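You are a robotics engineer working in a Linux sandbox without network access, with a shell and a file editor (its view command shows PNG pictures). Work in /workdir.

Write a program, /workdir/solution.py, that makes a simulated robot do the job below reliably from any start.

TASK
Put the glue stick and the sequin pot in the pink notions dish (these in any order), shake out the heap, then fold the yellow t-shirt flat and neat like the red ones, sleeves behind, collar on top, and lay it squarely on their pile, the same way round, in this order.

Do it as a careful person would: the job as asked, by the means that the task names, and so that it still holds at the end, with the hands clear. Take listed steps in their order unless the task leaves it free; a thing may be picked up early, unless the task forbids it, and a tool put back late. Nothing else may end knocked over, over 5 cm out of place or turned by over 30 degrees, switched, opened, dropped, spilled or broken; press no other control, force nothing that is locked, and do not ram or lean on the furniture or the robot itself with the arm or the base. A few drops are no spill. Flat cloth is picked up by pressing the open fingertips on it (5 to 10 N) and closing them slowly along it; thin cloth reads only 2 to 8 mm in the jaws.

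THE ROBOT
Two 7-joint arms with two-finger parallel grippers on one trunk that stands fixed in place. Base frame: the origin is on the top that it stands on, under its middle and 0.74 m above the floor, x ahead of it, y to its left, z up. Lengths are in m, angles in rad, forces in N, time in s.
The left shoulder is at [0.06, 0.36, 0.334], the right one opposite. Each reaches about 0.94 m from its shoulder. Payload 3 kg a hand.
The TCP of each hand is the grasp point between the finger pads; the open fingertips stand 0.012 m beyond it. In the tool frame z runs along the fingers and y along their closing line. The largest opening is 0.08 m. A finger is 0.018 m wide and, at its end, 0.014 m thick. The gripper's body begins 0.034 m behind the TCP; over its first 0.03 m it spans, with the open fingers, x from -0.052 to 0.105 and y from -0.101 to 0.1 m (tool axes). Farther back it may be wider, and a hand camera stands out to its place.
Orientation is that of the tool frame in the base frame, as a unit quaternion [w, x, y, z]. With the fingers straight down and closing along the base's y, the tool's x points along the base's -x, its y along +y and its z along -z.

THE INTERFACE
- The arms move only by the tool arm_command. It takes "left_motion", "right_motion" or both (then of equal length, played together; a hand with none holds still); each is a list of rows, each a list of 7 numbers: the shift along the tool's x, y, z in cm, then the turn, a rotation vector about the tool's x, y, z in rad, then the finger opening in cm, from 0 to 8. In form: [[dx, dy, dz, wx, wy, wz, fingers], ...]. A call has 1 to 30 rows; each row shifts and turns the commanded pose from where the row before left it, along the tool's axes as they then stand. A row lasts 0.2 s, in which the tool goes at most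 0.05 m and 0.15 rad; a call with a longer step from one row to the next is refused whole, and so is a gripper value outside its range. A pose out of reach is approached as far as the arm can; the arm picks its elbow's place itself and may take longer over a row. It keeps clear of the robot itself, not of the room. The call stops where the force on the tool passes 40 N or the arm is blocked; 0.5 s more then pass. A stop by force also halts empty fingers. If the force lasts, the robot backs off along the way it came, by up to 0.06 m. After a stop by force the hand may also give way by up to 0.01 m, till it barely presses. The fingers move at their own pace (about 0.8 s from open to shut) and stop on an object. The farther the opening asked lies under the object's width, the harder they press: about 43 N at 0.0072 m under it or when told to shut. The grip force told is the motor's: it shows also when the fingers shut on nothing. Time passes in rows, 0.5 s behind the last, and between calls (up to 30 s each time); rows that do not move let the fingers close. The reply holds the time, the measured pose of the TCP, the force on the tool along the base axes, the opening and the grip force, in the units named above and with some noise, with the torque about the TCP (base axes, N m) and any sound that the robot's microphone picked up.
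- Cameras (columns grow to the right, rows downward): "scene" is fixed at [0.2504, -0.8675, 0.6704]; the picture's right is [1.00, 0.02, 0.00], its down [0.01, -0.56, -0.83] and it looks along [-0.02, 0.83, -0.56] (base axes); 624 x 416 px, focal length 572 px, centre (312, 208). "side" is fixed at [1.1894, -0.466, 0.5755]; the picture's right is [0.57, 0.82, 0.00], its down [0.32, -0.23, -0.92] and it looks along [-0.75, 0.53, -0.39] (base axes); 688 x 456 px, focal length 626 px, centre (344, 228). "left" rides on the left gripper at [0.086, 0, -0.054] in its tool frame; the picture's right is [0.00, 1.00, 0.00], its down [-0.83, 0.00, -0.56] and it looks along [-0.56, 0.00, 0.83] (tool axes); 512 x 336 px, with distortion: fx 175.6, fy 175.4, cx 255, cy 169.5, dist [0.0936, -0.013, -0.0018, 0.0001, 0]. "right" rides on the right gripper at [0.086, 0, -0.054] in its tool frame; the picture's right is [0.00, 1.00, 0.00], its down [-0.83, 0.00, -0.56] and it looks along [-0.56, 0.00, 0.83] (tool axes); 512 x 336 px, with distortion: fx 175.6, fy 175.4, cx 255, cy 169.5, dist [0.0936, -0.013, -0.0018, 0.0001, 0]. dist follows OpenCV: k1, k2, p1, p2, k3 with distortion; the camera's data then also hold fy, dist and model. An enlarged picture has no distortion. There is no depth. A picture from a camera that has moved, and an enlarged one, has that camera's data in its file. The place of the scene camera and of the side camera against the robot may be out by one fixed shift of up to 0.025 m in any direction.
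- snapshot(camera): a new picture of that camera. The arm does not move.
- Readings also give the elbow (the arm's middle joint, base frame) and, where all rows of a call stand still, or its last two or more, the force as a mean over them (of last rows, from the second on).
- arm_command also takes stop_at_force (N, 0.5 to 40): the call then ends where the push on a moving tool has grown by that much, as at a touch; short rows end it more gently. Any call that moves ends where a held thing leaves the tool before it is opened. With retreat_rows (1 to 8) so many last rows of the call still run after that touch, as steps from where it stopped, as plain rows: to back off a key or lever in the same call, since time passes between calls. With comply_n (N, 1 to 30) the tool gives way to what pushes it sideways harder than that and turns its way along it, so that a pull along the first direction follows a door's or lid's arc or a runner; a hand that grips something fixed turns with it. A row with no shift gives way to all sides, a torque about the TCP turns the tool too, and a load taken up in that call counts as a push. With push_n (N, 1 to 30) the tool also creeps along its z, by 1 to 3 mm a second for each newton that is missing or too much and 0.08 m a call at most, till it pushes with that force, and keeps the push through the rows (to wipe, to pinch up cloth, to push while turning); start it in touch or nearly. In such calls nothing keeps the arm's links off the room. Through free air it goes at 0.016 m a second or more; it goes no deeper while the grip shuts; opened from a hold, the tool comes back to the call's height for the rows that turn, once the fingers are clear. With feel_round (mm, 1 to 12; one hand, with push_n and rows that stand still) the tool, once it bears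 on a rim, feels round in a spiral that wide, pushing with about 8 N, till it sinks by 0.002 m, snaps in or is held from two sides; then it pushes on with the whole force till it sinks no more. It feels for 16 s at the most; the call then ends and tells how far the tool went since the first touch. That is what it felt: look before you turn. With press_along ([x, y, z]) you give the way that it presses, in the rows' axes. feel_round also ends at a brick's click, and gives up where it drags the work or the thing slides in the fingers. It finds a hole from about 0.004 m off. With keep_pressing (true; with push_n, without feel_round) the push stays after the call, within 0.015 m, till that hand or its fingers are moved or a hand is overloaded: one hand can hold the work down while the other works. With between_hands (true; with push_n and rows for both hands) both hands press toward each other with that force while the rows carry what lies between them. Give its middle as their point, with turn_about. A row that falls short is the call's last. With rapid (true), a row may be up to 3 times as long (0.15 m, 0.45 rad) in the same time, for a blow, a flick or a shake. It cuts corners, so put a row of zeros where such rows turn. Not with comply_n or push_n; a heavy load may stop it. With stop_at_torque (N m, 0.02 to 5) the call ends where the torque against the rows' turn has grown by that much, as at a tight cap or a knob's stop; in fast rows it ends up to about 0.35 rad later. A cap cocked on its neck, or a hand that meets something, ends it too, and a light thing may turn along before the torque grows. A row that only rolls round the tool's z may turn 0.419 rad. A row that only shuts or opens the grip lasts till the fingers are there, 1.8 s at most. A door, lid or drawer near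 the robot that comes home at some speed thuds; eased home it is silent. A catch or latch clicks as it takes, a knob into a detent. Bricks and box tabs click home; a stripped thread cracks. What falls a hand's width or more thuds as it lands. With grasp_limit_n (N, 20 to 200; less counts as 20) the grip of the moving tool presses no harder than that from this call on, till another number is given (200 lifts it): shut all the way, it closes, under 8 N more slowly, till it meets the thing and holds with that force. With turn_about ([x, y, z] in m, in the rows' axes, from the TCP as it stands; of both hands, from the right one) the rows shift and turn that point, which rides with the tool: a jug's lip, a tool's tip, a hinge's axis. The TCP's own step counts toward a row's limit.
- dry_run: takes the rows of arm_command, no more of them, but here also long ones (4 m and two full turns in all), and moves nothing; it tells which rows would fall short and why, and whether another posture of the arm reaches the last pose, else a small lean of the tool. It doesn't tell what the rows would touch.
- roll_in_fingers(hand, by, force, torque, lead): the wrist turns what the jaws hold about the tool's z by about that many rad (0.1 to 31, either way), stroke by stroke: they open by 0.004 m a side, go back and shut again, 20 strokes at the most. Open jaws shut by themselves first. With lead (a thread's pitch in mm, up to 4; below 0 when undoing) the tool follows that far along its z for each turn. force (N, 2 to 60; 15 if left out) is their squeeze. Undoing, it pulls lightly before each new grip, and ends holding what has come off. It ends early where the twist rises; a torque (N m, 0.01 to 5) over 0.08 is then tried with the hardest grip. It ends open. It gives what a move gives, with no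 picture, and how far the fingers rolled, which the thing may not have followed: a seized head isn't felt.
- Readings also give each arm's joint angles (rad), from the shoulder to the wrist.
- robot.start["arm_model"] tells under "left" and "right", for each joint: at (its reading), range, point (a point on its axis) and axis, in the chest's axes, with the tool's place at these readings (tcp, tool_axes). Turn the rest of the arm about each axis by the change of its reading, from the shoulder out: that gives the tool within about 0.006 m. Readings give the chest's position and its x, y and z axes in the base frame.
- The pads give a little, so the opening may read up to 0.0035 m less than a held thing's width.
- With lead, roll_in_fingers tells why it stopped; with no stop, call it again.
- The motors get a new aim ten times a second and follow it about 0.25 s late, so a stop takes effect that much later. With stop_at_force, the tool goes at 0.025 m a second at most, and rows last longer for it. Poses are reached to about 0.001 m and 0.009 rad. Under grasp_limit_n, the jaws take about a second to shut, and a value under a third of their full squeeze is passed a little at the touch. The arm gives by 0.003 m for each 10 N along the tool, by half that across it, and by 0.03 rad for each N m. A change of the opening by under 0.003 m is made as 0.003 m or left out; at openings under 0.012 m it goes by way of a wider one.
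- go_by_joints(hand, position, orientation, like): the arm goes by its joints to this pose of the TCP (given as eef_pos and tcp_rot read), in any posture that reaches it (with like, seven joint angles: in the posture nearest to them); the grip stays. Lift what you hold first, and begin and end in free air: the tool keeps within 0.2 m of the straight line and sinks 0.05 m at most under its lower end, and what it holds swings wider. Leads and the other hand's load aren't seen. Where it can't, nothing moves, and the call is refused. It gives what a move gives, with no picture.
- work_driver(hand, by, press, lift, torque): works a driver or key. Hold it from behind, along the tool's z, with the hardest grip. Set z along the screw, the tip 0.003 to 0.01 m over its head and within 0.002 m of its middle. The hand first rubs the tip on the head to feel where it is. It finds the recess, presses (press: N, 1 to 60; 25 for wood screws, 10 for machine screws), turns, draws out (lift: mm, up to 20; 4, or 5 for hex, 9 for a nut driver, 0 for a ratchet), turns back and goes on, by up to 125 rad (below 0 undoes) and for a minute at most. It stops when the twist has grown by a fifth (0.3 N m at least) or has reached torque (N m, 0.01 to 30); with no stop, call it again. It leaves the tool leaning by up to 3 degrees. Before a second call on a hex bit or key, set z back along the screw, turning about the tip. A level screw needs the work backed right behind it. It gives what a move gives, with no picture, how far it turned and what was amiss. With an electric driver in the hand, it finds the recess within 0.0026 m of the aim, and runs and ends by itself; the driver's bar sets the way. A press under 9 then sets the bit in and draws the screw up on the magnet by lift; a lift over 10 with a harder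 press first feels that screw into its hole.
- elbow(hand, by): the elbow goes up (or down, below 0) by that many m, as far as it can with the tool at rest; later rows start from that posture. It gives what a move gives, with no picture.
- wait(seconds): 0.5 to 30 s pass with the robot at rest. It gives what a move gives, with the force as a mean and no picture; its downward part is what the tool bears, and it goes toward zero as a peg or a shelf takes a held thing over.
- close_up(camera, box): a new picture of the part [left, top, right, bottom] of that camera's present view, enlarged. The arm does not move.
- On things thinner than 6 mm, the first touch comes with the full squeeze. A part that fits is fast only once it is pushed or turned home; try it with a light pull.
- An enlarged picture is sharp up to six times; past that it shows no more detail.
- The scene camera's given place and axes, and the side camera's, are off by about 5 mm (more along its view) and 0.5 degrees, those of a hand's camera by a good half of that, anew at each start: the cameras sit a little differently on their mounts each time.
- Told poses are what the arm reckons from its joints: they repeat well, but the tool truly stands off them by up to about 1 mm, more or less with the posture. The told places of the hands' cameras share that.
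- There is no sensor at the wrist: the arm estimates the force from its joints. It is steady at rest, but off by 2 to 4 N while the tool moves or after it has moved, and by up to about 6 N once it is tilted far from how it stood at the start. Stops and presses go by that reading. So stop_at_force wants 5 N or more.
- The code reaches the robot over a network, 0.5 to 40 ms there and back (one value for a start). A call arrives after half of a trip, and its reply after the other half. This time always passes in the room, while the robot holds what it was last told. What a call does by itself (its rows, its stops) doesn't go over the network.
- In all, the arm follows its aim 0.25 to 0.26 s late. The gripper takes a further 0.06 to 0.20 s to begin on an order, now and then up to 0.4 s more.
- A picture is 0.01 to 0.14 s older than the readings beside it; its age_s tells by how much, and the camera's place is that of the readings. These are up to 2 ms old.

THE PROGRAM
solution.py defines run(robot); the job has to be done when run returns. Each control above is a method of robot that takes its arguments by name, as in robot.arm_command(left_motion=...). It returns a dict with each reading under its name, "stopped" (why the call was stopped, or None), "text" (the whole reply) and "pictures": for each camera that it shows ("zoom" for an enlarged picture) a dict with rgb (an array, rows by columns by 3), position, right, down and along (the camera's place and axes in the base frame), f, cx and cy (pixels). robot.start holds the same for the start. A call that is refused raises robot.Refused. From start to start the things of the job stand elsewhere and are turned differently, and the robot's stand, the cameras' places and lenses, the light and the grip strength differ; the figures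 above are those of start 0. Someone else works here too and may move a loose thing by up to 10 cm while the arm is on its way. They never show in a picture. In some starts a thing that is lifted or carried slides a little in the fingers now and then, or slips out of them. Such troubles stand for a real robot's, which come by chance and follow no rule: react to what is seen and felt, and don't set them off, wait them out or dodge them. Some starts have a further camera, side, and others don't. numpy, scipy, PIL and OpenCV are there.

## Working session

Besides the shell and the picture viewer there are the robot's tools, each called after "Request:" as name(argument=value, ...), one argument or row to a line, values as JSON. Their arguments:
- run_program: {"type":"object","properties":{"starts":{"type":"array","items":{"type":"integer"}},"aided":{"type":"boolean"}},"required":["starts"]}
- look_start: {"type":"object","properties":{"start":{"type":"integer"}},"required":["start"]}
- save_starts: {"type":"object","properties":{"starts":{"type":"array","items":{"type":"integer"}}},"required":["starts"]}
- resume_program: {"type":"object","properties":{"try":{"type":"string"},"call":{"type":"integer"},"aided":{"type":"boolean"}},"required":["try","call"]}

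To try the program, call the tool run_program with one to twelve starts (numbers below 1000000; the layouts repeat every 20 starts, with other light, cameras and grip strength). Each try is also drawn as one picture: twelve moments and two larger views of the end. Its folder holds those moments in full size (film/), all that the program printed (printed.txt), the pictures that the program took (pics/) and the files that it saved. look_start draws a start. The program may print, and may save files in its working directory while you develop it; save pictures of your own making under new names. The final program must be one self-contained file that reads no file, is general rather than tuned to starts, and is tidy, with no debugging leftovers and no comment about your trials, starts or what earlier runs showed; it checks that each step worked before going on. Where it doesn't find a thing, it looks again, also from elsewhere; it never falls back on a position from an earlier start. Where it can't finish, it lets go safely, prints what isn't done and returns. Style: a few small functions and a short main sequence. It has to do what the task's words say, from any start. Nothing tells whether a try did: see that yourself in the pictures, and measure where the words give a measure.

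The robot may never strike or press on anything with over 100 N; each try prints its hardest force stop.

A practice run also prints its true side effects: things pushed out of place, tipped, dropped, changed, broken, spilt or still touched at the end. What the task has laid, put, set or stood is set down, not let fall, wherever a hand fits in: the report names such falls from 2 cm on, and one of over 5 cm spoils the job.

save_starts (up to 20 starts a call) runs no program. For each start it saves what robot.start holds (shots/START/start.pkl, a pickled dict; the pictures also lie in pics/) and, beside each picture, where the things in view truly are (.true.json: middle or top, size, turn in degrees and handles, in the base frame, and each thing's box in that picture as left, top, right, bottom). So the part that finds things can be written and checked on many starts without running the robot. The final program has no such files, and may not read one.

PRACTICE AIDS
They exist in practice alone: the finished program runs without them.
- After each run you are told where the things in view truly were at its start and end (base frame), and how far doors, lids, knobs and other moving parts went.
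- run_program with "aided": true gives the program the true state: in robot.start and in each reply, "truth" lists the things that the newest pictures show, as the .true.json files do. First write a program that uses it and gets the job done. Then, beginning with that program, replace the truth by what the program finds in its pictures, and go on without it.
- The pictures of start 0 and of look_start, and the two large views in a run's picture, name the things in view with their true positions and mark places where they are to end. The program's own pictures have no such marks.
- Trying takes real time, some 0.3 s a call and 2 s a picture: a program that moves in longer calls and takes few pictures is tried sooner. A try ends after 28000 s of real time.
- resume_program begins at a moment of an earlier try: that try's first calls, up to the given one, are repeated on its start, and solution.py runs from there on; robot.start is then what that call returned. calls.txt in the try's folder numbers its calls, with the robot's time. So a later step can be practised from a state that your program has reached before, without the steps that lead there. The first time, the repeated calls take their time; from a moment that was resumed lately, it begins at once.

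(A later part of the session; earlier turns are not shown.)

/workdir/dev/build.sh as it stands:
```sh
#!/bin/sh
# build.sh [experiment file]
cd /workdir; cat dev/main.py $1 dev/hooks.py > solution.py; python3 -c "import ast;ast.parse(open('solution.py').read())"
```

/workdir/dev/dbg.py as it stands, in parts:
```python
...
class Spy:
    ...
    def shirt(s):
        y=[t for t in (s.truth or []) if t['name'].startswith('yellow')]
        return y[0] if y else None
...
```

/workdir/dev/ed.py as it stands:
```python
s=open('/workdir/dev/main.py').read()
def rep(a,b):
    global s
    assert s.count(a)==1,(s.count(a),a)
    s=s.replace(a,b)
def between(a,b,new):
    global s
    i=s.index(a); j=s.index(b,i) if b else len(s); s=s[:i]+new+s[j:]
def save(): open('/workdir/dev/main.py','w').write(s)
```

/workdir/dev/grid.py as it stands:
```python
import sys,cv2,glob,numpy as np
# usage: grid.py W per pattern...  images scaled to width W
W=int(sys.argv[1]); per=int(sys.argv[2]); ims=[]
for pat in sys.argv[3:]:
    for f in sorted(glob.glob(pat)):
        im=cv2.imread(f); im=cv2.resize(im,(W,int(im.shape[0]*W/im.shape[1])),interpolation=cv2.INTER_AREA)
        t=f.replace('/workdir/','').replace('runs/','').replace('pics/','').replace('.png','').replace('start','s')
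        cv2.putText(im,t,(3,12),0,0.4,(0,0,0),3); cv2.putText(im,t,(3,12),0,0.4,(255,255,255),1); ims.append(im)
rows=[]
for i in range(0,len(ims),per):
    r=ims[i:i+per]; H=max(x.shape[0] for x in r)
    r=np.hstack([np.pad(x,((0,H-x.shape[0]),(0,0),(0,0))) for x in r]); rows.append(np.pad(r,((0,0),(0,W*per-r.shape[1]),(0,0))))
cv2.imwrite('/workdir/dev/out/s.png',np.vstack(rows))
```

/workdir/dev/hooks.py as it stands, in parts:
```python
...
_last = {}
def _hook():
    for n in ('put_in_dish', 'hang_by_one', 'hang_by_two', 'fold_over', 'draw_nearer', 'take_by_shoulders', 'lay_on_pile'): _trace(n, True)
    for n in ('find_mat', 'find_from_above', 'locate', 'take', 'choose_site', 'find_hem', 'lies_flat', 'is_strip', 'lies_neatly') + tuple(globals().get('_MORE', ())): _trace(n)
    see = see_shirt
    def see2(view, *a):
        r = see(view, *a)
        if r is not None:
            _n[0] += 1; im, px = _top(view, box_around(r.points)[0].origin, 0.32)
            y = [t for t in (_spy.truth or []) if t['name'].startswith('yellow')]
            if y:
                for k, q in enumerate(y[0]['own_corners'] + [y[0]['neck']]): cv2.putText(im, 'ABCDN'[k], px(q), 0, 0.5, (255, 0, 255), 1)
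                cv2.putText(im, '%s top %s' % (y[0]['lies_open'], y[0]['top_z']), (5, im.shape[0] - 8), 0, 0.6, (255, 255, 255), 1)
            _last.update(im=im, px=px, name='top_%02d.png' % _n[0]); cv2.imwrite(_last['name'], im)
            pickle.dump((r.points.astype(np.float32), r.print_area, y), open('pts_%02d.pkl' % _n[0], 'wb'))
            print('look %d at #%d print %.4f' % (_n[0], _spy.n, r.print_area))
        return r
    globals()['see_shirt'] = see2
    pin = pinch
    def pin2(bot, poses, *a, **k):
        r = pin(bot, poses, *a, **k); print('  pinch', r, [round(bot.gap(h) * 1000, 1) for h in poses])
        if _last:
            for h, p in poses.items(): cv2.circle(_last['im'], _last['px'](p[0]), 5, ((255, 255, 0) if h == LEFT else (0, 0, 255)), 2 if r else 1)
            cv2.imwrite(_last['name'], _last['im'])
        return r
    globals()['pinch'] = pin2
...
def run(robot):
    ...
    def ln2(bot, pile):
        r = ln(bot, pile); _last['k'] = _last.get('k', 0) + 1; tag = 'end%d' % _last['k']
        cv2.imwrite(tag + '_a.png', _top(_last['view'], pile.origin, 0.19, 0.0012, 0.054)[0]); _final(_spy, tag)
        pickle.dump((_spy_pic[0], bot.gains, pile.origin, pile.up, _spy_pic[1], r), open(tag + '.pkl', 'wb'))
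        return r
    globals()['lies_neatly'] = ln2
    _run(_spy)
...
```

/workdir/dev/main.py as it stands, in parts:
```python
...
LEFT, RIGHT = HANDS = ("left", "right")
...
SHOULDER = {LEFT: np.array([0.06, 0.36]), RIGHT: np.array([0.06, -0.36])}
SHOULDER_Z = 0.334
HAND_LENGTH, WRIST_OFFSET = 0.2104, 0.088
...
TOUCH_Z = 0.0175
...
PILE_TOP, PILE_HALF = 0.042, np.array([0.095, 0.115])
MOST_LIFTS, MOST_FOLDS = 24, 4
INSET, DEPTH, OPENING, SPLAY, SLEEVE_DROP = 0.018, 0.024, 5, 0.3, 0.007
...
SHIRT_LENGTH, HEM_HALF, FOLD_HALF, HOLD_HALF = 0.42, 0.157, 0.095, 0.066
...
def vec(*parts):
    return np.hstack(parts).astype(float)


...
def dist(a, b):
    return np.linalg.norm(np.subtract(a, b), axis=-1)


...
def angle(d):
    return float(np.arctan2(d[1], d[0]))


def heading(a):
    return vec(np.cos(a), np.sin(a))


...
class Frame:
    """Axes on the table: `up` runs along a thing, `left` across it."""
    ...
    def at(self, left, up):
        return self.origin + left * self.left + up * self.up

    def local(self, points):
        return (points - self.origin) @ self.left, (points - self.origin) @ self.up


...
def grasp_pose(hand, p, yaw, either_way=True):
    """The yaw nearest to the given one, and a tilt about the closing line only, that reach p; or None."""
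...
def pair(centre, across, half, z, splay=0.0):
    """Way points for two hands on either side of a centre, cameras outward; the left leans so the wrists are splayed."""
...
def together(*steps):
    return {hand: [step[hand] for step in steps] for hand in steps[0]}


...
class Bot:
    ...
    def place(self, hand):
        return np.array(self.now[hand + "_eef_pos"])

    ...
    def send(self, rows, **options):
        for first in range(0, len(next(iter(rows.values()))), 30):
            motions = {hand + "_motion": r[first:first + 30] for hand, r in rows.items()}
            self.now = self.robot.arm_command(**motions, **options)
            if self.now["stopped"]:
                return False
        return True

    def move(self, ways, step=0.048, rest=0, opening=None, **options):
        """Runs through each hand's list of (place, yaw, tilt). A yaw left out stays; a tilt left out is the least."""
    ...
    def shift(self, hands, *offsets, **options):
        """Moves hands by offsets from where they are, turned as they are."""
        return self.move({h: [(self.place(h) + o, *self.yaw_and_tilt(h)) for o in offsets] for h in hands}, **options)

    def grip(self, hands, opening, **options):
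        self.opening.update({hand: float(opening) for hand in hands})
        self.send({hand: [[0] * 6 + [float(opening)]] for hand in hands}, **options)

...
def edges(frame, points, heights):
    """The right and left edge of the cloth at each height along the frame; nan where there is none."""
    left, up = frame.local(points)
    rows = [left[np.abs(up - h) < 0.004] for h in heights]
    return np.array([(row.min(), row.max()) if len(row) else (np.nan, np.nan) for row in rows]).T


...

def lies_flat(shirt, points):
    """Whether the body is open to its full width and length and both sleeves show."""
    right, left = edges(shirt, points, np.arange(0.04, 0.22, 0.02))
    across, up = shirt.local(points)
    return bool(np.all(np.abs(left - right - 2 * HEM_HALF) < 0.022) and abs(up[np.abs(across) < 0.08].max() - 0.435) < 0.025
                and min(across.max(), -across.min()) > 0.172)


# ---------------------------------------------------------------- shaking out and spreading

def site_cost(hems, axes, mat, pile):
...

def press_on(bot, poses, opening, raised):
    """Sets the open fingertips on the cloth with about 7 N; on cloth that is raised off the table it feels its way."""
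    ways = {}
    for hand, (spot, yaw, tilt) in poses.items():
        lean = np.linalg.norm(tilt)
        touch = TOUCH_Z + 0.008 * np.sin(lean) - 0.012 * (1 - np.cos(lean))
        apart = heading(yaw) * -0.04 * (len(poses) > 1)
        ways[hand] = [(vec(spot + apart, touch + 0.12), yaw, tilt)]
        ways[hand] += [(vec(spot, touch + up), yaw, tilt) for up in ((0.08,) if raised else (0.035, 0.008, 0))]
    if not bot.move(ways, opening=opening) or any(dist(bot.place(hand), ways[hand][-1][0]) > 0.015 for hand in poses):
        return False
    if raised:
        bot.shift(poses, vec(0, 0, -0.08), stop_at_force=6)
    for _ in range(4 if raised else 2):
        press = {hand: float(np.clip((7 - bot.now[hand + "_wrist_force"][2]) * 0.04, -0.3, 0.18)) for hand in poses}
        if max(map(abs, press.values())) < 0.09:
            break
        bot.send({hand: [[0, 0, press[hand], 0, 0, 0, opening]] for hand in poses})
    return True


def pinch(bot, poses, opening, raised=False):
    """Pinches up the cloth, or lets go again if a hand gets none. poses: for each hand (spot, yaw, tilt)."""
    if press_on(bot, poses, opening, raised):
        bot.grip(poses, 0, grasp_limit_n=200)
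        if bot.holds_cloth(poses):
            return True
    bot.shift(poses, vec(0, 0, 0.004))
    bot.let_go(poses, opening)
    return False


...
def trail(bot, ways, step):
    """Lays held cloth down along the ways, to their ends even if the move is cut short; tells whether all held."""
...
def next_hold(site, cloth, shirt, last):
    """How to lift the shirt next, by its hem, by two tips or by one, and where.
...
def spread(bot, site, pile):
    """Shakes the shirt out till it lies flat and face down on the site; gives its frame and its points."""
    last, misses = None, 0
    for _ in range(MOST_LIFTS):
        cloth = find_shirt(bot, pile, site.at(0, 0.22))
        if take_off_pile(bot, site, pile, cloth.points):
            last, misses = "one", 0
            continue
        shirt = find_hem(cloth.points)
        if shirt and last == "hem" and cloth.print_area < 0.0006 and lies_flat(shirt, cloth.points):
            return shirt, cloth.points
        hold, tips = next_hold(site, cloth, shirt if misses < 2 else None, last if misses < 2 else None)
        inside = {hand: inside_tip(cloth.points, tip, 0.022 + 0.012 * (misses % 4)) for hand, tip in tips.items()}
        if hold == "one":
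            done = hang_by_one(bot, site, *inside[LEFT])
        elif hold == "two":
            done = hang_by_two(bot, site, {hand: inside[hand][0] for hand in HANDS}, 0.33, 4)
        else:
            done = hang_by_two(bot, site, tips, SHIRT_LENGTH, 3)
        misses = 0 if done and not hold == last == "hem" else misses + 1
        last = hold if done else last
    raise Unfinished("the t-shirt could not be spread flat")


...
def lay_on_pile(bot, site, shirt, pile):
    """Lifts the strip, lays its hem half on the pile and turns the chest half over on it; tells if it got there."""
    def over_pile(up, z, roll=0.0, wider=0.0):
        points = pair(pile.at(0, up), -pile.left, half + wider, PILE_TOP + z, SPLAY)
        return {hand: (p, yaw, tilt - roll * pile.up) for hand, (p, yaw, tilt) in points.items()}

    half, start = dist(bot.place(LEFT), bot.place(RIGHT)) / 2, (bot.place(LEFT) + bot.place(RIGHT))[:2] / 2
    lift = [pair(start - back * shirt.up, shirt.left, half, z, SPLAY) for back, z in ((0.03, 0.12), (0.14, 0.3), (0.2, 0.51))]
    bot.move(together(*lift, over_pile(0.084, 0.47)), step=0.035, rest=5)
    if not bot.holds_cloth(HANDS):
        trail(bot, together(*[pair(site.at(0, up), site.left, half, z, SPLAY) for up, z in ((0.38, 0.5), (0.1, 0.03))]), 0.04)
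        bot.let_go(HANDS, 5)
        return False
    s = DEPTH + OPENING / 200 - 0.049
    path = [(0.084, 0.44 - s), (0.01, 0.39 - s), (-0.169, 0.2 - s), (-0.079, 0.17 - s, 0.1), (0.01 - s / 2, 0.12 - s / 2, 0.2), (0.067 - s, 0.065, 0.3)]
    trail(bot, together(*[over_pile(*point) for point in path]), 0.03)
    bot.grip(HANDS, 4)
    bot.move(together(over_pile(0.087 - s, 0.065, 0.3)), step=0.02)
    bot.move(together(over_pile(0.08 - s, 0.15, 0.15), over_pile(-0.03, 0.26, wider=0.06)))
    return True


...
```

View /workdir/dev/out/s.png

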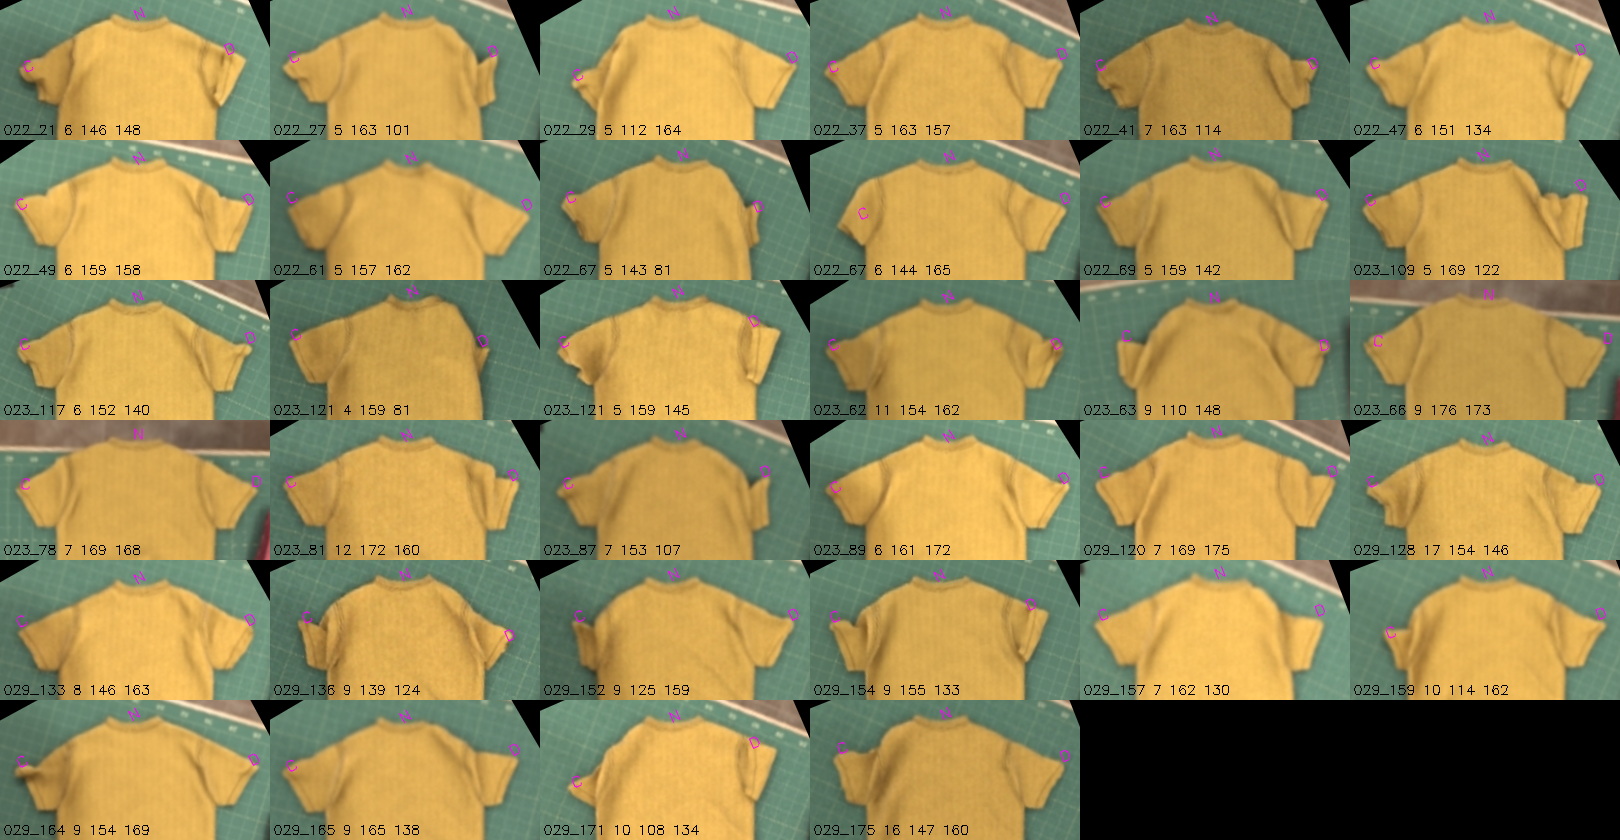

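```bash
cd /workdir && grep -n -B7 -A5 "! #167" runs/029_start175/log.txt | cut -c1-230; echo; grep -B3 -A6 "! #51" runs/029_start157/log.txt | cut -c1-200; echo; grep -B6 -A3 "! #195" runs/029_start164/log.txt | cut -c1-220; echo; grep -B8 -A3 "pinch False" runs/029_start128/log.txt | cut -c1-220;  grep -c hang_by runs/029*/log.txt | tr '\n' ' '; nproc
```

```text
190-look 11 at #163 print 0.0000
191-< find_hem None
192-> hang_by_two at #163 ( {[0.645, 0.55] [0.399, 0.178]} 0.330 4)
193-   #164 n19 t323 l [0.644, 0.548, 0.016] g40.0 F[0, 1, 2] q[-0.1, 0.7, -0.2, 1.9, 0.2, 0.5, -2.6] r [0.398, 0.178, 0.019] g39.6 F[1, -1, 1] q[0.8, 0.8, 0.3, 1.8, -0.3, 0.6, 0.2]
194-   #165 n1 t324 l [0.644, 0.548, 0.013] g40.0 F[-1, 1, 2] q[-0.1, 0.7, -0.2, 1.9, 0.2, 0.5, -2.6] r [0.399, 0.178, 0.017] g39.6 F[0, -2, 1] q[0.8, 0.8, 0.3, 1.8, -0.3, 0.6, 0.2]
195-   #166 n1 t325 l [0.644, 0.548, 0.013] g40.0 F[-2, -1, 4] q[-0.1, 0.7, -0.2, 1.9, 0.2, 0.5, -2.6] r [0.399, 0.179, 0.015] g39.6 F[0, -2, 3] q[0.8, 0.8, 0.3, 1.8, -0.3, 0.6, 0.2]
196-   #167 n1 t326 l [0.644, 0.548, 0.013] g4.7 F[0, 2, 2] q[-0.1, 0.7, -0.2, 1.9, 0.2, 0.5, -2.6] r [0.399, 0.179, 0.016] g10.1 F[0, -2, 2] q[0.8, 0.8, 0.3, 1.8, -0.3, 0.6, 0.2]
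197:  ! #167 stopped in row 1 (left hand): the force on the tool passed its limit at 40 N (the readings are from after the stop); the commanded pose is now the measured one
198-  pinch True [4.7, 10.1]
199-   #168 n10 t329 l [0.648, 0.459, 0.429] g4.1 F[0, 0, 1] q[0.0, 0.1, -0.2, 1.7, 0.0, 1.3, -2.2] r [0.468, 0.073, 0.43] g5.9 F[-1, 0, 0] q[0.5, 0.1, 0.4, 1.7, -0.0, 1.4, -0.3]
200-   #169 n2 t332 l [0.67, 0.503, 0.429] g4.1 F[-4, -2, 2] q[-0.0, 0.2, -0.2, 1.5, 0.0, 1.4, -2.3] r [0.446, 0.026, 0.429] g5.9 F[2, 5, 1] q[0.4, -0.1, 0.4, 1.9, 0.0, 1.3, -0.4]
201-  ! #169 stopped in row 2 (left hand): the force on the tool changed by as much as was asked; the commanded pose now lies on the row's line, as far along as the tool got
202-   #170 n1 t333 l [0.664, 0.495, 0.43] g4.1 F[-2, -2, 0] q[-0.0, 0.2, -0.2, 1.6, 0.0, 1.4, -2.3] r [0.452, 0.036, 0.431] g5.9 F[0, 1, 2] q[0.4, -0.0, 0.4, 1.8, 0.0, 1.3, -0.4]

  ! #49 stopped in row 1 (left hand): the force on the tool changed by as much as was asked; the commanded pose now lies on the row's line, as far along as the tool got
   #50 n1 t70 l [0.161, -0.219, 0.056] g34.7 F[-1, 0, 0] q[1.0, 0.6, 0.4, 2.0, -0.5, 0.6, -0.7]
   #51 n3 t71 l [0.161, -0.218, 0.124] g34.7 F[-2, 1, -1] q[0.7, 0.5, 0.7, 2.1, -0.5, 0.7, -0.7]
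  ! #51 left hand out of reach, approached as far as the arm can: row 3 (row 3: the arm would meet the other arm; short by 0.022 m and 0.0 rad)
   #52 n9 t72 l [0.161, -0.218, 0.124] g79.9 F[0, -1, 0] q[0.7, 0.5, 0.7, 2.1, -0.5, 0.7, -0.7]
  ! #52 left hand out of reach, approached as far as the arm can: row 1 (row 1: the arm would meet the other arm; short by 0.036 m and 0.0 rad)
   #53 n0 t74 l [0.136, -0.077, 0.24] g79.9 F[0, 0, 0] q[0.9, -0.0, 0.5, 2.3, 0.0, 1.2, -0.0]
   #55 n2 t75 l [0.132, -0.071, 0.24] g79.9 F[0, 0, 1] q[0.9, -0.0, 0.5, 2.3, 0.0, 1.2, -0.0]
< locate ([0.159, -0.245] None)
   #57 n4 t76 l [0.117, -0.068, 0.36] g79.9 F[-1, 0, -1] q[1.0, -0.2, 0.4, 2.2, 0.1, 1.5, -0.1]

> lay_on_pile at #190 ()
   #191 n30 t376 l [0.266, 0.104, 0.508] g4.2 F[-3, 2, -2] q[-1.4, 1.0, 2.5, 2.3, -0.3, 1.6, -0.9] r [0.183, 0.004, 0.509] g2.8 F[-1, 0, 0] q[0.9, -0.6, 0.3, 2.1, 0.1, 1.5, 0.2]
   #192 n4 t378 l [0.266, 0.105, 0.508] g4.2 F[-2, 3, -1] q[-1.4, 1.0, 2.5, 2.3, -0.3, 1.6, -0.9] r [0.183, 0.004, 0.509] g2.8 F[-2, 0, 0] q[0.9, -0.6, 0.3, 2.1, 0.1, 1.5, 0.2]
   #193 n25 t384 l [0.285, 0.089, 0.107] g4.2 F[-3, 1, 0] q[-0.7, 0.3, 1.3, 3.0, -0.3, -0.2, -1.4] r [0.202, -0.01, 0.106] g2.8 F[-1, -1, 1] q[0.7, 0.1, 0.5, 2.7, -0.6, 0.6, 0.9]
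   #194 n1 t385 l [0.285, 0.089, 0.106] g40.3 F[-3, 1, 1] q[-0.7, 0.3, 1.3, 3.0, -0.3, -0.2, -1.4] r [0.202, -0.01, 0.107] g39.9 F[-1, 0, 2] q[0.7, 0.1, 0.5, 2.7, -0.6, 0.6, 0.9]
   #195 n2 t385 l [0.284, 0.091, 0.107] g40.3 F[-3, 1, 2] q[-0.8, 0.3, 1.3, 3.0, -0.3, -0.2, -1.4] r [0.194, -0.004, 0.107] g39.9 F[-2, -1, 1] q[0.7, 0.1, 0.5, 2.7, -0.6, 0.6, 0.9]
  ! #195 left hand out of reach, approached as far as the arm can: row 1 (row 1: the arm would meet the robot's body; short by 0.009 m and 0.0 rad)
   #196 n6 t388 l [0.394, 0.077, 0.302] g40.3 F[-3, 2, 0] q[-1.3, 0.7, 2.0, 2.5, -0.4, 1.0, -1.3] r [0.234, -0.115, 0.302] g39.9 F[0, 0, 1] q[0.8, -0.8, 0.1, 2.8, 0.1, 1.1, 0.0]
< lay_on_pile True
   #197 n10 t391 r [0.359, -0.5, 0.42] g79.8 F[-1, 1, 0] q[0.3, -0.9, -0.5, 2.5, -0.4, 1.5, -0.3]

> hang_by_two at #179 ( {[0.522, 0.57] [0.61, 0.213]} 0.330 4)
   #180 n21 t359 l [0.519, 0.571, 0.018] g40.0 F[-1, 0, 1] q[-0.2, 0.5, -0.2, 2.3, 0.3, 0.3, -2.0] r [0.611, 0.215, 0.023] g39.6 F[0, 1, -2] q[0.7, 1.3, 0.3, 0.9, -0.2, 1.0, -1.0]
   #181 n1 t360 l [0.52, 0.571, 0.017] g40.0 F[-1, 0, 3] q[-0.2, 0.5, -0.2, 2.3, 0.3, 0.3, -2.0] r [0.611, 0.215, 0.021] g39.6 F[0, 0, -1] q[0.7, 1.3, 0.3, 0.9, -0.2, 1.0, -1.0]
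   #182 n1 t360 l [0.52, 0.571, 0.017] g40.0 F[-1, -1, 5] q[-0.2, 0.5, -0.2, 2.3, 0.3, 0.3, -2.0] r [0.611, 0.215, 0.018] g39.6 F[0, 1, -1] q[0.7, 1.3, 0.3, 0.9, -0.2, 1.0, -1.0]
   #183 n1 t366 l [0.52, 0.572, 0.016] g4.0 F[-2, 0, 5] q[-0.2, 0.5, -0.2, 2.3, 0.3, 0.3, -2.0] r [0.611, 0.215, 0.019] g0.0 F[0, 1, -1] q[0.7, 1.3, 0.3, 0.9, -0.2, 1.0, -1.0]
   #184 n1 t367 l [0.52, 0.572, 0.019] g4.0 F[0, 0, -1] q[-0.2, 0.5, -0.2, 2.3, 0.3, 0.3, -2.0] r [0.611, 0.215, 0.023] g0.0 F[-1, 1, -1] q[0.7, 1.3, 0.3, 0.9, -0.2, 1.0, -1.0]
   #185 n1 t368 l [0.52, 0.572, 0.019] g40.0 F[0, 0, -1] q[-0.2, 0.5, -0.2, 2.3, 0.3, 0.3, -2.0] r [0.611, 0.215, 0.023] g40.0 F[0, 1, -1] q[0.7, 1.3, 0.3, 0.9, -0.2, 1.0, -1.0]
   #186 n3 t369 l [0.519, 0.572, 0.108] g40.0 F[0, 0, -1] q[-0.1, 0.3, -0.3, 2.4, 0.2, 0.5, -1.9] r [0.61, 0.215, 0.112] g40.0 F[0, 0, -1] q[0.6, 1.1, 0.3, 1.0, -0.2, 1.0, -1.0]
  pinch False [40.0, 40.0]
< hang_by_two False
   #187 n18 t373 r [0.358, -0.499, 0.421] g80.0 F[0, 0, 0] q[-0.2, -0.8, -0.2, 2.5, -0.1, 1.4, -0.6]
   #188 n12 t376 l [0.521, 0.261, 0.47] g80.0 F[-1, 2, 0] q[0.2, -0.1, 0.0, 1.8, 0.0, 1.8, -0.0]
runs/029_start120/log.txt:8 runs/029_start128/log.txt:22 runs/029_start133/log.txt:12 runs/029_start136/log.txt:12 runs/029_start152/log.txt:12 runs/029_start154/log.txt:12 runs/029_start157/log.txt:8 runs/029_start159/log.txt:12 runs/029_start164/log.txt:12 runs/029_start165/log.txt:12 runs/029_start171/log.txt:12 runs/029_start175/log.txt:20 2
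```

```bash
cd /workdir && python3 dev/grid.py 230 7 'runs/029_start128/top_0*.png' 'runs/029_start128/top_1[0-7].png' 'runs/029_start175/top_0*.png' 'runs/029_start175/top_1[0-6].png'; grep -h "^> hang\|pinch" runs/029_start175/log.txt | cut -c1-120
```

```text
> hang_by_one at #66 ( [0.673, 0.258] [-0.333, -0.943])
  pinch True [3.8]
> hang_by_two at #76 ( {[0.656, 0.507] [0.484, 0.162]} 0.330 4)
  pinch True [7.6, 3.2]
> hang_by_one at #93 ( [0.315, 0.211] [0.803, 0.596])
  pinch True [3.4]
> hang_by_two at #104 ( {[0.649, 0.514] [0.577, 0.103]} 0.330 4)
  pinch True [3.2, 4.3]
> hang_by_two at #121 ( {[0.603, 0.352] [0.307, 0.157]} 0.330 4)
  pinch True [4.7, 5.0]
> hang_by_two at #135 ( {[0.464, 0.494] [0.566, 0.074]} 0.330 4)
  pinch True [3.8, 2.5]
> hang_by_one at #152 ( [0.321, 0.17] [0.554, 0.833])
  pinch True [4.1]
> hang_by_two at #163 ( {[0.645, 0.55] [0.399, 0.178]} 0.330 4)
  pinch True [4.7, 10.1]
> hang_by_two at #179 ( {[0.476, 0.593] [0.572, 0.194]} 0.330 4)
  pinch True [3.6, 4.3]
> hang_by_two at #196 ( {[0.723, 0.373] [0.616, 0.118]} 0.420 3)
  pinch True [2.5, 2.0]
  pinch True [3.8]
  pinch True [2.7]
  pinch True [2.2]
  pinch True [2.3]
  pinch True [6.7, 2.9]
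```

View /workdir/dev/out/s.png

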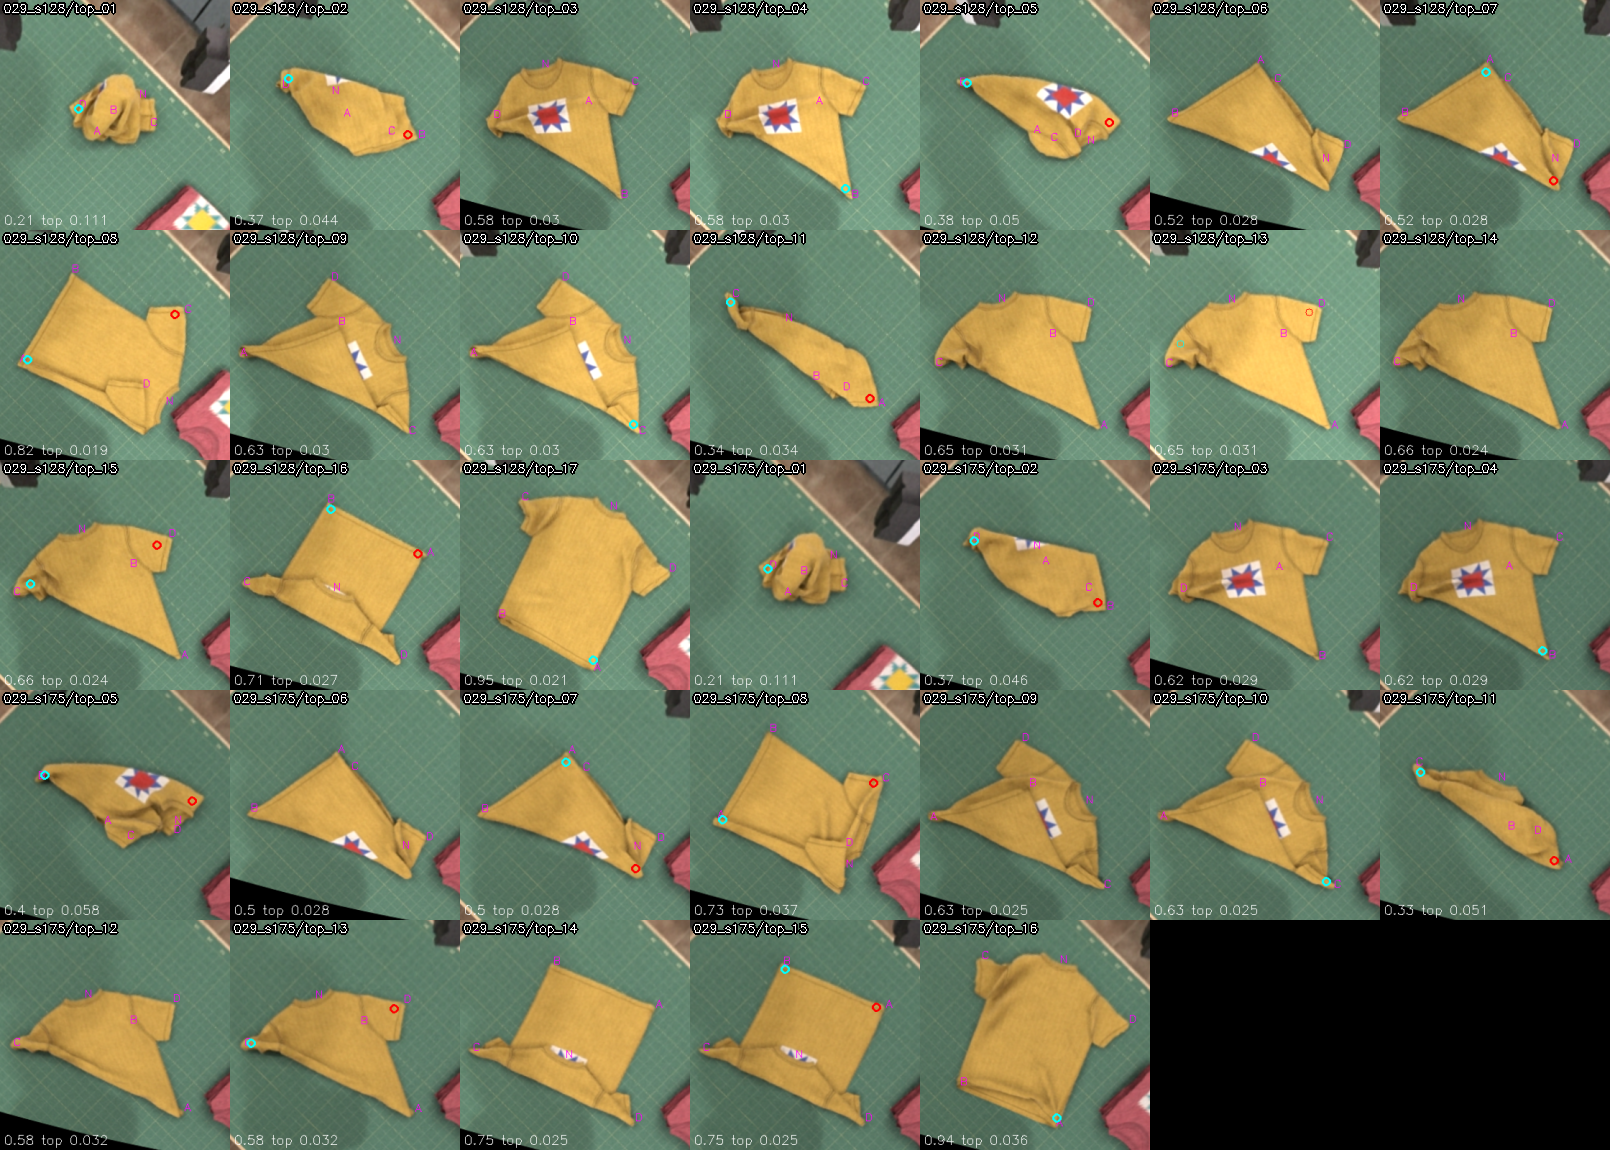

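```bash
cd /workdir && for d in runs/029_*; do echo $d $(grep "find_from_above" $d/log.txt | tail -1); grep -B2 -A6 "^> lay_on_pile" $d/log.txt | grep "   #" | sed -n '1p;2p;4p' | sed 's/F\[[^]]*\]//g; s/, /,/g' | cut -c1-200; done
```

```text
runs/029_start120 < find_from_above F(0.251,-0.048,134)
   #164 n30 t309 l [0.247,0.065,0.509] g4.6  q[0.2,-0.7,0.4,2.2,0.6,1.7,-1.8] r [0.136,-0.038,0.508] g4.6  q[1.2,-0.7,0.1,2.3,0.1,1.6,0.5]
   #165 n5 t311 l [0.247,0.065,0.509] g4.6  q[0.2,-0.7,0.4,2.2,0.6,1.7,-1.8] r [0.136,-0.038,0.508] g4.6  q[1.2,-0.7,0.1,2.3,0.1,1.6,0.5]
   #167 n1 t318 l [0.26,0.054,0.107] g39.6  q[-0.6,0.4,1.5,3.0,0.4,-0.2,-2.0] r [0.149,-0.051,0.107] g40.6  q[1.2,-0.1,0.2,2.8,-0.4,0.6,0.9]
runs/029_start128 < find_from_above F(0.321,-0.033,135)
   #263 n30 t530 l [0.312,0.08,0.51] g4.6  q[-1.4,0.8,2.5,2.2,-0.2,1.5,-1.2] r [0.212,-0.026,0.511] g4.0  q[1.0,-0.6,0.1,2.2,0.1,1.6,0.3]
   #264 n4 t531 l [0.311,0.08,0.51] g4.6  q[-1.4,0.8,2.5,2.2,-0.2,1.5,-1.2] r [0.212,-0.026,0.511] g4.0  q[1.0,-0.6,0.1,2.2,0.1,1.6,0.3]
   #266 n1 t537 l [0.323,0.063,0.108] g39.6  q[-0.6,0.4,1.3,2.9,-0.1,-0.1,-1.7] r [0.221,-0.035,0.107] g39.8  q[0.9,0.0,0.3,2.7,-0.5,0.6,0.9]
runs/029_start133 < find_from_above F(0.335,-0.030,136)
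   #189 n30 t378 l [0.327,0.084,0.509] g4.6  q[-1.4,0.9,2.4,2.2,-0.3,1.5,-1.1] r [0.22,-0.027,0.51] g3.8  q[0.8,-0.6,0.2,2.2,0.1,1.6,0.2]
   #190 n4 t379 l [0.327,0.084,0.509] g4.6  q[-1.4,0.9,2.4,2.2,-0.3,1.5,-1.1] r [0.22,-0.027,0.51] g3.8  q[0.8,-0.6,0.2,2.2,0.1,1.6,0.2]
   #192 n1 t386 l [0.339,0.071,0.107] g39.7  q[-0.7,0.4,1.1,2.8,-0.5,-0.1,-1.4] r [0.232,-0.041,0.107] g39.7  q[0.7,0.0,0.5,2.7,-0.6,0.6,0.8]
runs/029_start136 < find_from_above F(0.333,-0.076,137)
   #189 n30 t368 l [0.325,0.043,0.512] g4.7  q[0.5,-0.5,0.2,2.1,0.4,1.5,-1.7] r [0.219,-0.078,0.51] g3.9  q[0.7,-0.7,0.2,2.3,0.1,1.6,0.1]
   #190 n4 t370 l [0.326,0.042,0.511] g4.7  q[0.5,-0.5,0.2,2.1,0.4,1.5,-1.7] r [0.219,-0.078,0.51] g3.9  q[0.7,-0.7,0.2,2.3,0.1,1.6,0.1]
   #192 n1 t377 l [0.337,0.029,0.106] g40.6  q[0.4,0.1,0.5,2.6,1.4,0.2,-2.8] r [0.229,-0.088,0.107] g40.2  q[0.6,-0.1,0.5,2.9,-0.5,0.5,0.7]
runs/029_start152 < find_from_above F(0.347,-0.057,137)
   #189 n30 t379 l [0.335,0.056,0.511] g4.2  q[0.8,-0.5,-0.1,2.1,0.3,1.5,-1.6] r [0.234,-0.056,0.51] g2.7  q[0.8,-0.7,0.2,2.2,0.1,1.6,0.1]
   #190 n4 t381 l [0.335,0.056,0.511] g4.2  q[0.8,-0.5,-0.1,2.1,0.3,1.5,-1.6] r [0.234,-0.056,0.51] g2.7  q[0.8,-0.7,0.2,2.2,0.1,1.6,0.1]
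   #192 n1 t389 l [0.354,0.036,0.107] g40.3  q[-0.4,0.3,1.2,2.7,0.6,-0.0,-2.2] r [0.254,-0.074,0.108] g39.5  q[0.6,-0.0,0.4,2.8,-0.6,0.5,0.8]
runs/029_start154 < find_from_above F(0.323,-0.048,140)
   #187 n30 t364 l [0.305,0.067,0.511] g4.4  q[0.4,-0.6,0.2,2.2,0.4,1.6,-1.7] r [0.21,-0.049,0.509] g3.7  q[1.1,-0.7,0.0,2.2,0.0,1.6,0.2]
   #188 n4 t366 l [0.306,0.067,0.511] g4.4  q[0.4,-0.6,0.2,2.2,0.4,1.6,-1.7] r [0.21,-0.049,0.509] g3.7  q[1.1,-0.7,0.0,2.2,0.0,1.6,0.2]
   #190 n1 t374 l [0.327,0.044,0.107] g40.5  q[-0.5,0.4,1.3,2.8,0.4,-0.1,-2.0] r [0.231,-0.066,0.108] g39.8  q[0.9,-0.1,0.2,2.8,-0.6,0.5,0.8]
runs/029_start157 < find_from_above F(0.259,-0.050,135)
   #166 n30 t300 l [0.254,0.065,0.512] g4.0  q[0.2,-0.7,0.4,2.2,0.6,1.7,-1.8] r [0.146,-0.043,0.51] g2.9  q[1.2,-0.7,0.1,2.3,0.1,1.6,0.5]
   #167 n5 t302 l [0.253,0.065,0.511] g4.0  q[0.2,-0.7,0.4,2.2,0.6,1.7,-1.8] r [0.146,-0.043,0.51] g2.9  q[1.2,-0.7,0.1,2.3,0.1,1.6,0.5]
   #169 n1 t309 l [0.271,0.041,0.108] g40.0  q[-0.6,0.4,1.4,3.0,0.2,-0.2,-1.8] r [0.165,-0.062,0.107] g40.0  q[1.1,-0.1,0.2,2.8,-0.4,0.7,0.9]
runs/029_start159 < find_from_above F(0.316,-0.054,137)
   #210 n30 t384 l [0.309,0.06,0.511] g4.0  q[0.1,-0.6,0.4,2.1,0.5,1.6,-1.8] r [0.2,-0.052,0.511] g4.0  q[0.8,-0.7,0.3,2.2,0.2,1.6,0.1]
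   #211 n4 t386 l [0.309,0.06,0.511] g4.0  q[0.1,-0.6,0.4,2.1,0.5,1.6,-1.8] r [0.2,-0.052,0.511] g4.0  q[0.8,-0.7,0.3,2.2,0.2,1.6,0.1]
   #213 n1 t392 l [0.326,0.041,0.107] g40.0  q[-0.1,0.2,1.0,2.7,1.4,0.1,-2.8] r [0.222,-0.073,0.107] g40.0  q[0.5,-0.1,0.6,2.8,-0.5,0.5,0.8]
runs/029_start164 < find_from_above F(0.291,0.001,140)
   #191 n30 t376 l [0.266,0.104,0.508] g4.2  q[-1.4,1.0,2.5,2.3,-0.3,1.6,-0.9] r [0.183,0.004,0.509] g2.8  q[0.9,-0.6,0.3,2.1,0.1,1.5,0.2]
   #192 n4 t378 l [0.266,0.105,0.508] g4.2  q[-1.4,1.0,2.5,2.3,-0.3,1.6,-0.9] r [0.183,0.004,0.509] g2.8  q[0.9,-0.6,0.3,2.1,0.1,1.5,0.2]
   #194 n1 t385 l [0.285,0.089,0.106] g40.3  q[-0.7,0.3,1.3,3.0,-0.3,-0.2,-1.4] r [0.202,-0.01,0.107] g39.9  q[0.7,0.1,0.5,2.7,-0.6,0.6,0.9]
runs/029_start165 < find_from_above F(0.346,-0.067,129)
   #189 n30 t372 l [0.346,0.04,0.51] g4.1  q[-1.4,0.6,2.4,2.0,-0.1,1.5,-1.4] r [0.241,-0.042,0.51] g4.1  q[0.7,-0.6,0.2,2.2,0.1,1.6,0.2]
   #190 n4 t374 l [0.346,0.04,0.51] g4.1  q[-1.4,0.6,2.4,2.0,-0.1,1.5,-1.4] r [0.241,-0.042,0.51] g4.1  q[0.7,-0.6,0.2,2.2,0.1,1.6,0.2]
   #192 n1 t381 l [0.359,0.022,0.108] g40.0  q[-0.5,0.5,1.1,2.7,-0.5,0.0,-1.5] r [0.256,-0.06,0.107] g40.0  q[0.6,0.0,0.5,2.8,-0.5,0.6,0.9]
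runs/029_start171 < find_from_above F(0.352,-0.073,149)
   #191 n30 t369 l [0.313,0.029,0.51] g4.2  q[-1.3,0.8,2.4,2.2,-0.3,1.4,-0.8] r [0.244,-0.087,0.508] g2.5  q[0.7,-0.7,0.2,2.3,0.1,1.6,-0.2]
   #192 n4 t370 l [0.313,0.029,0.51] g4.2  q[-1.3,0.8,2.4,2.2,-0.3,1.4,-0.8] r [0.244,-0.086,0.508] g2.5  q[0.7,-0.7,0.2,2.3,0.1,1.6,-0.2]
   #194 n1 t377 l [0.333,0.014,0.107] g40.0  q[0.0,0.3,0.7,2.8,-0.5,-0.2,-0.9] r [0.267,-0.098,0.108] g39.5  q[0.4,-0.1,0.5,2.9,-0.7,0.4,0.6]
runs/029_start175 < find_from_above F(0.325,-0.049,136)
   #253 n30 t512 l [0.311,0.057,0.51] g6.5  q[-1.3,0.8,2.4,2.2,-0.3,1.5,-1.1] r [0.218,-0.041,0.511] g2.7  q[1.1,-0.6,0.0,2.2,0.0,1.6,0.3]
   #254 n4 t514 l [0.31,0.056,0.51] g6.5  q[-1.3,0.8,2.4,2.2,-0.3,1.5,-1.1] r [0.218,-0.041,0.511] g2.7  q[1.1,-0.6,0.0,2.2,0.0,1.6,0.3]
   #256 n1 t520 l [0.326,0.041,0.107] g40.3  q[-0.5,0.4,1.0,2.8,-0.6,-0.1,-1.2] r [0.234,-0.055,0.107] g39.8  q[1.0,-0.0,0.1,2.8,-0.6,0.5,0.8]
```

```bash
cd /workdir && cat > /tmp/e.py <<'EOF'
import sys; sys.path.insert(0,'dev')
from ed import rep, between, save
between('def lies_flat','# ---------------------------------------------------------------- shaking','''def lies_flat(shirt, points):
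    """Whether the body is open to its full width and length and neither sleeve is tucked under its shoulder."""
    right, left = edges(shirt, points, np.arange(0.04, 0.22, 0.02))
    collar, *shoulders = edges(Frame(shirt.origin, -shirt.left), points, [0, -0.16, 0.16])[1]
    across = shirt.local(points)[0]
    return bool(np.all(np.abs(left - right - 2 * HEM_HALF) < 0.022) and abs(collar - SHIRT_LENGTH) < 0.025
                and np.all(collar - shoulders < 0.06) and min(across.max(), -across.min()) > 0.195)


''')
rep('''        misses = 0 if done and not hold == last == "hem" else misses + 1
        last = hold if done else last
''','''        misses = 0 if done else misses + 1
        hem_lifts = hem_lifts + 1 if hold == "hem" else 0
        last = hold if done else last
''')
rep('''    last, misses = None, 0
''','''    last, misses, hem_lifts = None, 0, 0
''')
rep('''        hold, tips = next_hold(site, cloth, shirt if misses < 2 else None, last if misses < 2 else None)
''','''        afresh = misses > 1 or hem_lifts > 4
        hold, tips = next_hold(site, cloth, None if afresh else shirt, None if afresh else last)
''')
rep('MOST_LIFTS, MOST_FOLDS = 24, 4','MOST_LIFTS, MOST_FOLDS = 30, 4')
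rep('''    s = DEPTH + OPENING / 200 - 0.049
    path = [(0.084, 0.44 - s), (0.01, 0.39 - s), (-0.169, 0.2 - s), (-0.079, 0.17 - s, 0.1), (0.01 - s / 2, 0.12 - s / 2, 0.2), (0.067 - s, 0.065, 0.3)]
    trail(bot, together(*[over_pile(*point) for point in path]), 0.03)
    bot.grip(HANDS, 4)
    bot.move(together(over_pile(0.087 - s, 0.065, 0.3)), step=0.02)
    bot.move(together(over_pile(0.08 - s, 0.15, 0.15), over_pile(-0.03, 0.26, wider=0.06)))
''','''    path = [(0.091, 0.44), (0.017, 0.39), (-0.166, 0.2), (-0.08, 0.17, 0.1), (0.006, 0.12, 0.2), (0.061, 0.065, 0.3)]
    trail(bot, together(*[over_pile(*point) for point in path]), 0.03)
    bot.grip(HANDS, 4)
    bot.move(together(over_pile(0.081, 0.065, 0.25)), step=0.02)
    bot.move(together(over_pile(0.075, 0.15, 0.1), over_pile(-0.03, 0.26, wider=0.06)))
''')
rep('over_pile(0.084, 0.47)','over_pile(0.091, 0.47)')
between('def press_on','def pinch(','''def touch_height(tilt):
    """The height of the TCP at which the fingertips meet flat cloth."""
    lean = np.linalg.norm(tilt)
    return TOUCH_Z + 0.008 * np.sin(lean) - 0.012 * (1 - np.cos(lean))


def press_on(bot, poses, opening, raised):
    """Sets the open fingertips on the cloth with about 7 N; on cloth that is raised off the table it feels its way."""
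    ways, lowest = {}, {}
    for hand, (spot, yaw, tilt) in poses.items():
        touch, apart = touch_height(tilt), heading(yaw) * -0.04 * (len(poses) > 1)
        ways[hand] = [(vec(spot + apart, touch + 0.12), yaw, tilt)]
        ways[hand] += [(vec(spot, touch + up), yaw, tilt) for up in ((0.1,) if raised else (0.035, 0.008, 0))]
        lowest[hand] = touch - 0.003 - 0.003 * np.linalg.norm(tilt)
    if not bot.move(ways, opening=opening) or any(dist(bot.place(hand), ways[hand][-1][0]) > 0.015 for hand in poses):
        return False
    if raised:
        bot.shift(poses, vec(0, 0, -0.1), stop_at_force=6)
    for _ in range(4):
        press = {hand: min((7 - bot.now[hand + "_wrist_force"][2]) * 0.04, 100 * (bot.place(hand)[2] - lowest[hand]))
                 for hand in poses}
        if max(map(abs, press.values())) < 0.09:
            break
        bot.send({hand: [[0, 0, float(np.clip(press[hand], -0.3, 0.18)), 0, 0, 0, opening]] for hand in poses})
    return True


''')
save()
EOF
python3 /tmp/e.py && python3 - <<'EOF'
s=open('/workdir/dev/hooks.py').read()
s=s.replace("""    pin = pinch
""","""    po = press_on
    def po2(bot, poses, *a):
        r = po(bot, poses, *a); print('  pressed', *['%s lean %.2f dz %.1f F %.0f' % (h[0], np.linalg.norm(p[2]), 1000 * (bot.place(h)[2] - touch_height(p[2])), bot.now[h + '_wrist_force'][2]) for h, p in poses.items()]); return r
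    globals()['press_on'] = po2
    pin = pinch
""")
s=s.replace("""open(tag + '.pkl', 'wb'))
        return r
    globals()['lies_neatly'] = ln2""","""open(tag + '.pkl', 'wb'))
        return r
    globals()['lies_neatly'] = globals()['_AFTER'](ln2) if '_AFTER' in globals() else ln2""")
open('/workdir/dev/hooks.py','w').write(s)
EOF
cat > dev/x1.py <<'EOF'

MOST_FOLDS = 2
def _AFTER(ln):
    def f(bot, pile):
        ln(bot, pile)
        if _last['k'] > 1: return True
        for left, up in ((0.03, -0.092), (-0.03, -0.092), (0.03, 0.095), (-0.03, 0.095)):
            spot = pile.at(left, up); pose = grasp_pose(LEFT, vec(spot, 0.06), angle(pile.up))
            if pose and press_on(bot, {LEFT: (spot, *pose)}, 8, True): bot.shift([LEFT], vec(0, 0, 0.07))
        ln(bot, pile)
        return False
    return f
EOF
python3 dev/t10.py 023 029 | cut -c1-24 | tr '\n' ';'; sh dev/build.sh dev/x1.py; python3 - <<'EOF'
import sys; sys.path.insert(0,'/workdir/dev')
from main import *
for o,u in (((0.291,0.001),140),((0.251,-0.048),134),((0.335,-0.03),136)):
    pile=Frame(o,heading(np.radians(u)))
    for up,z,roll in ((0.006,0.12,0.2),(0.061,0.065,0.3),(0.081,0.065,0.25),(0.087,0.065,0.3)):
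        P=pair(pile.at(0,up),-pile.left,0.07,PILE_TOP+z,0.3); out=[]
        for h,(p,yaw,t) in P.items():
            tilts=(t-roll*pile.up)[None]
            lean = np.linalg.norm(tilts, axis=1, keepdims=True)
            along = np.c_[tilts * np.sinc(lean / np.pi), -np.cos(lean)]
            back = vec(SHOULDER[h], SHOULDER_Z) - p + HAND_LENGTH * along
            axial = (back * along).sum(1)
            span = np.hypot(np.linalg.norm(np.cross(back, along), axis=1) - WRIST_OFFSET, axial)
            out.append((h,np.round(t,2).tolist(),round(float(span[0]),3)))
        print(o,up,out)
EOF
```

```text
023_109 5 pr0.0000 0 tip;023_117 6 pr0.0000 1 tip;023_121 4 pr0.0000 0 tip;023_121 5 pr0.0000 1 tip;023_62 11 pr0.0000 1 tip;023_63 9 pr0.0000 0 tips;023_66 9 pr0.0000 1 tips;023_78 7 pr0.0000 1 tips;023_81 12 pr0.0000 1 tip;023_87 7 pr0.0000 0 tips;023_89 6 pr0.0000 1 tips;029_120 7 pr0.0000 1 tip;029_128 17 pr0.0000 1 ti;029_133 8 pr0.0000 1 tip;029_136 9 pr0.0000 0 tip;029_152 9 pr0.0000 0 tip;029_154 9 pr0.0000 1 tip;029_157 7 pr0.0000 0 tip;029_159 10 pr0.0000 0 ti;029_164 9 pr0.0000 1 tip;029_165 9 pr0.0000 1 tip;029_171 10 pr0.0000 0 ti;029_175 16 pr0.0000 0 ti;(0.291, 0.001) 0.006 [('right', [0.0, 0.0], 0.284), ('left', [-0.19, -0.23], 0.274)]
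(0.291, 0.001) 0.061 [('right', [0.0, 0.0], 0.31), ('left', [-0.19, -0.23], 0.21)]
(0.291, 0.001) 0.081 [('right', [0.0, 0.0], 0.315), ('left', [-0.2, -0.23], 0.198)]
(0.291, 0.001) 0.087 [('right', [0.0, 0.0], 0.323), ('left', [-0.22, -0.21], 0.189)]
(0.251, -0.048) 0.006 [('right', [-0.06, -0.12], 0.262), ('left', [-0.3, -0.29], 0.293)]
(0.251, -0.048) 0.061 [('right', [-0.02, -0.05], 0.281), ('left', [-0.25, -0.24], 0.229)]
(0.251, -0.048) 0.081 [('right', [0.0, 0.0], 0.276), ('left', [-0.22, -0.21], 0.216)]
(0.251, -0.048) 0.087 [('right', [0.0, 0.0], 0.286), ('left', [-0.22, -0.21], 0.204)]
(0.335, -0.03) 0.006 [('right', [0.0, 0.0], 0.282), ('left', [-0.21, -0.22], 0.337)]
(0.335, -0.03) 0.061 [('right', [0.0, 0.0], 0.303), ('left', [-0.21, -0.22], 0.27)]
(0.335, -0.03) 0.081 [('right', [0.0, 0.0], 0.307), ('left', [-0.21, -0.22], 0.258)]
(0.335, -0.03) 0.087 [('right', [0.0, 0.0], 0.314), ('left', [-0.21, -0.22], 0.245)]
```

```bash
cd /workdir && cat > /tmp/e.py <<'EOF'
import sys; sys.path.insert(0,'dev')
from ed import rep, between, save
rep('''        return {hand: (p, yaw, tilt - roll * pile.up) for hand, (p, yaw, tilt) in points.items()}
''','''        room = {hand: np.clip(10 * (dist(points[hand][0][:2], SHOULDER[hand]) - 0.26), 0, 1) for hand in HANDS}
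        return {hand: (p, yaw, tilt - room[hand] * roll * pile.up) for hand, (p, yaw, tilt) in points.items()}
''')
save()
EOF
python3 /tmp/e.py; sh dev/build.sh dev/x1.py
```

```text
(no output)
```

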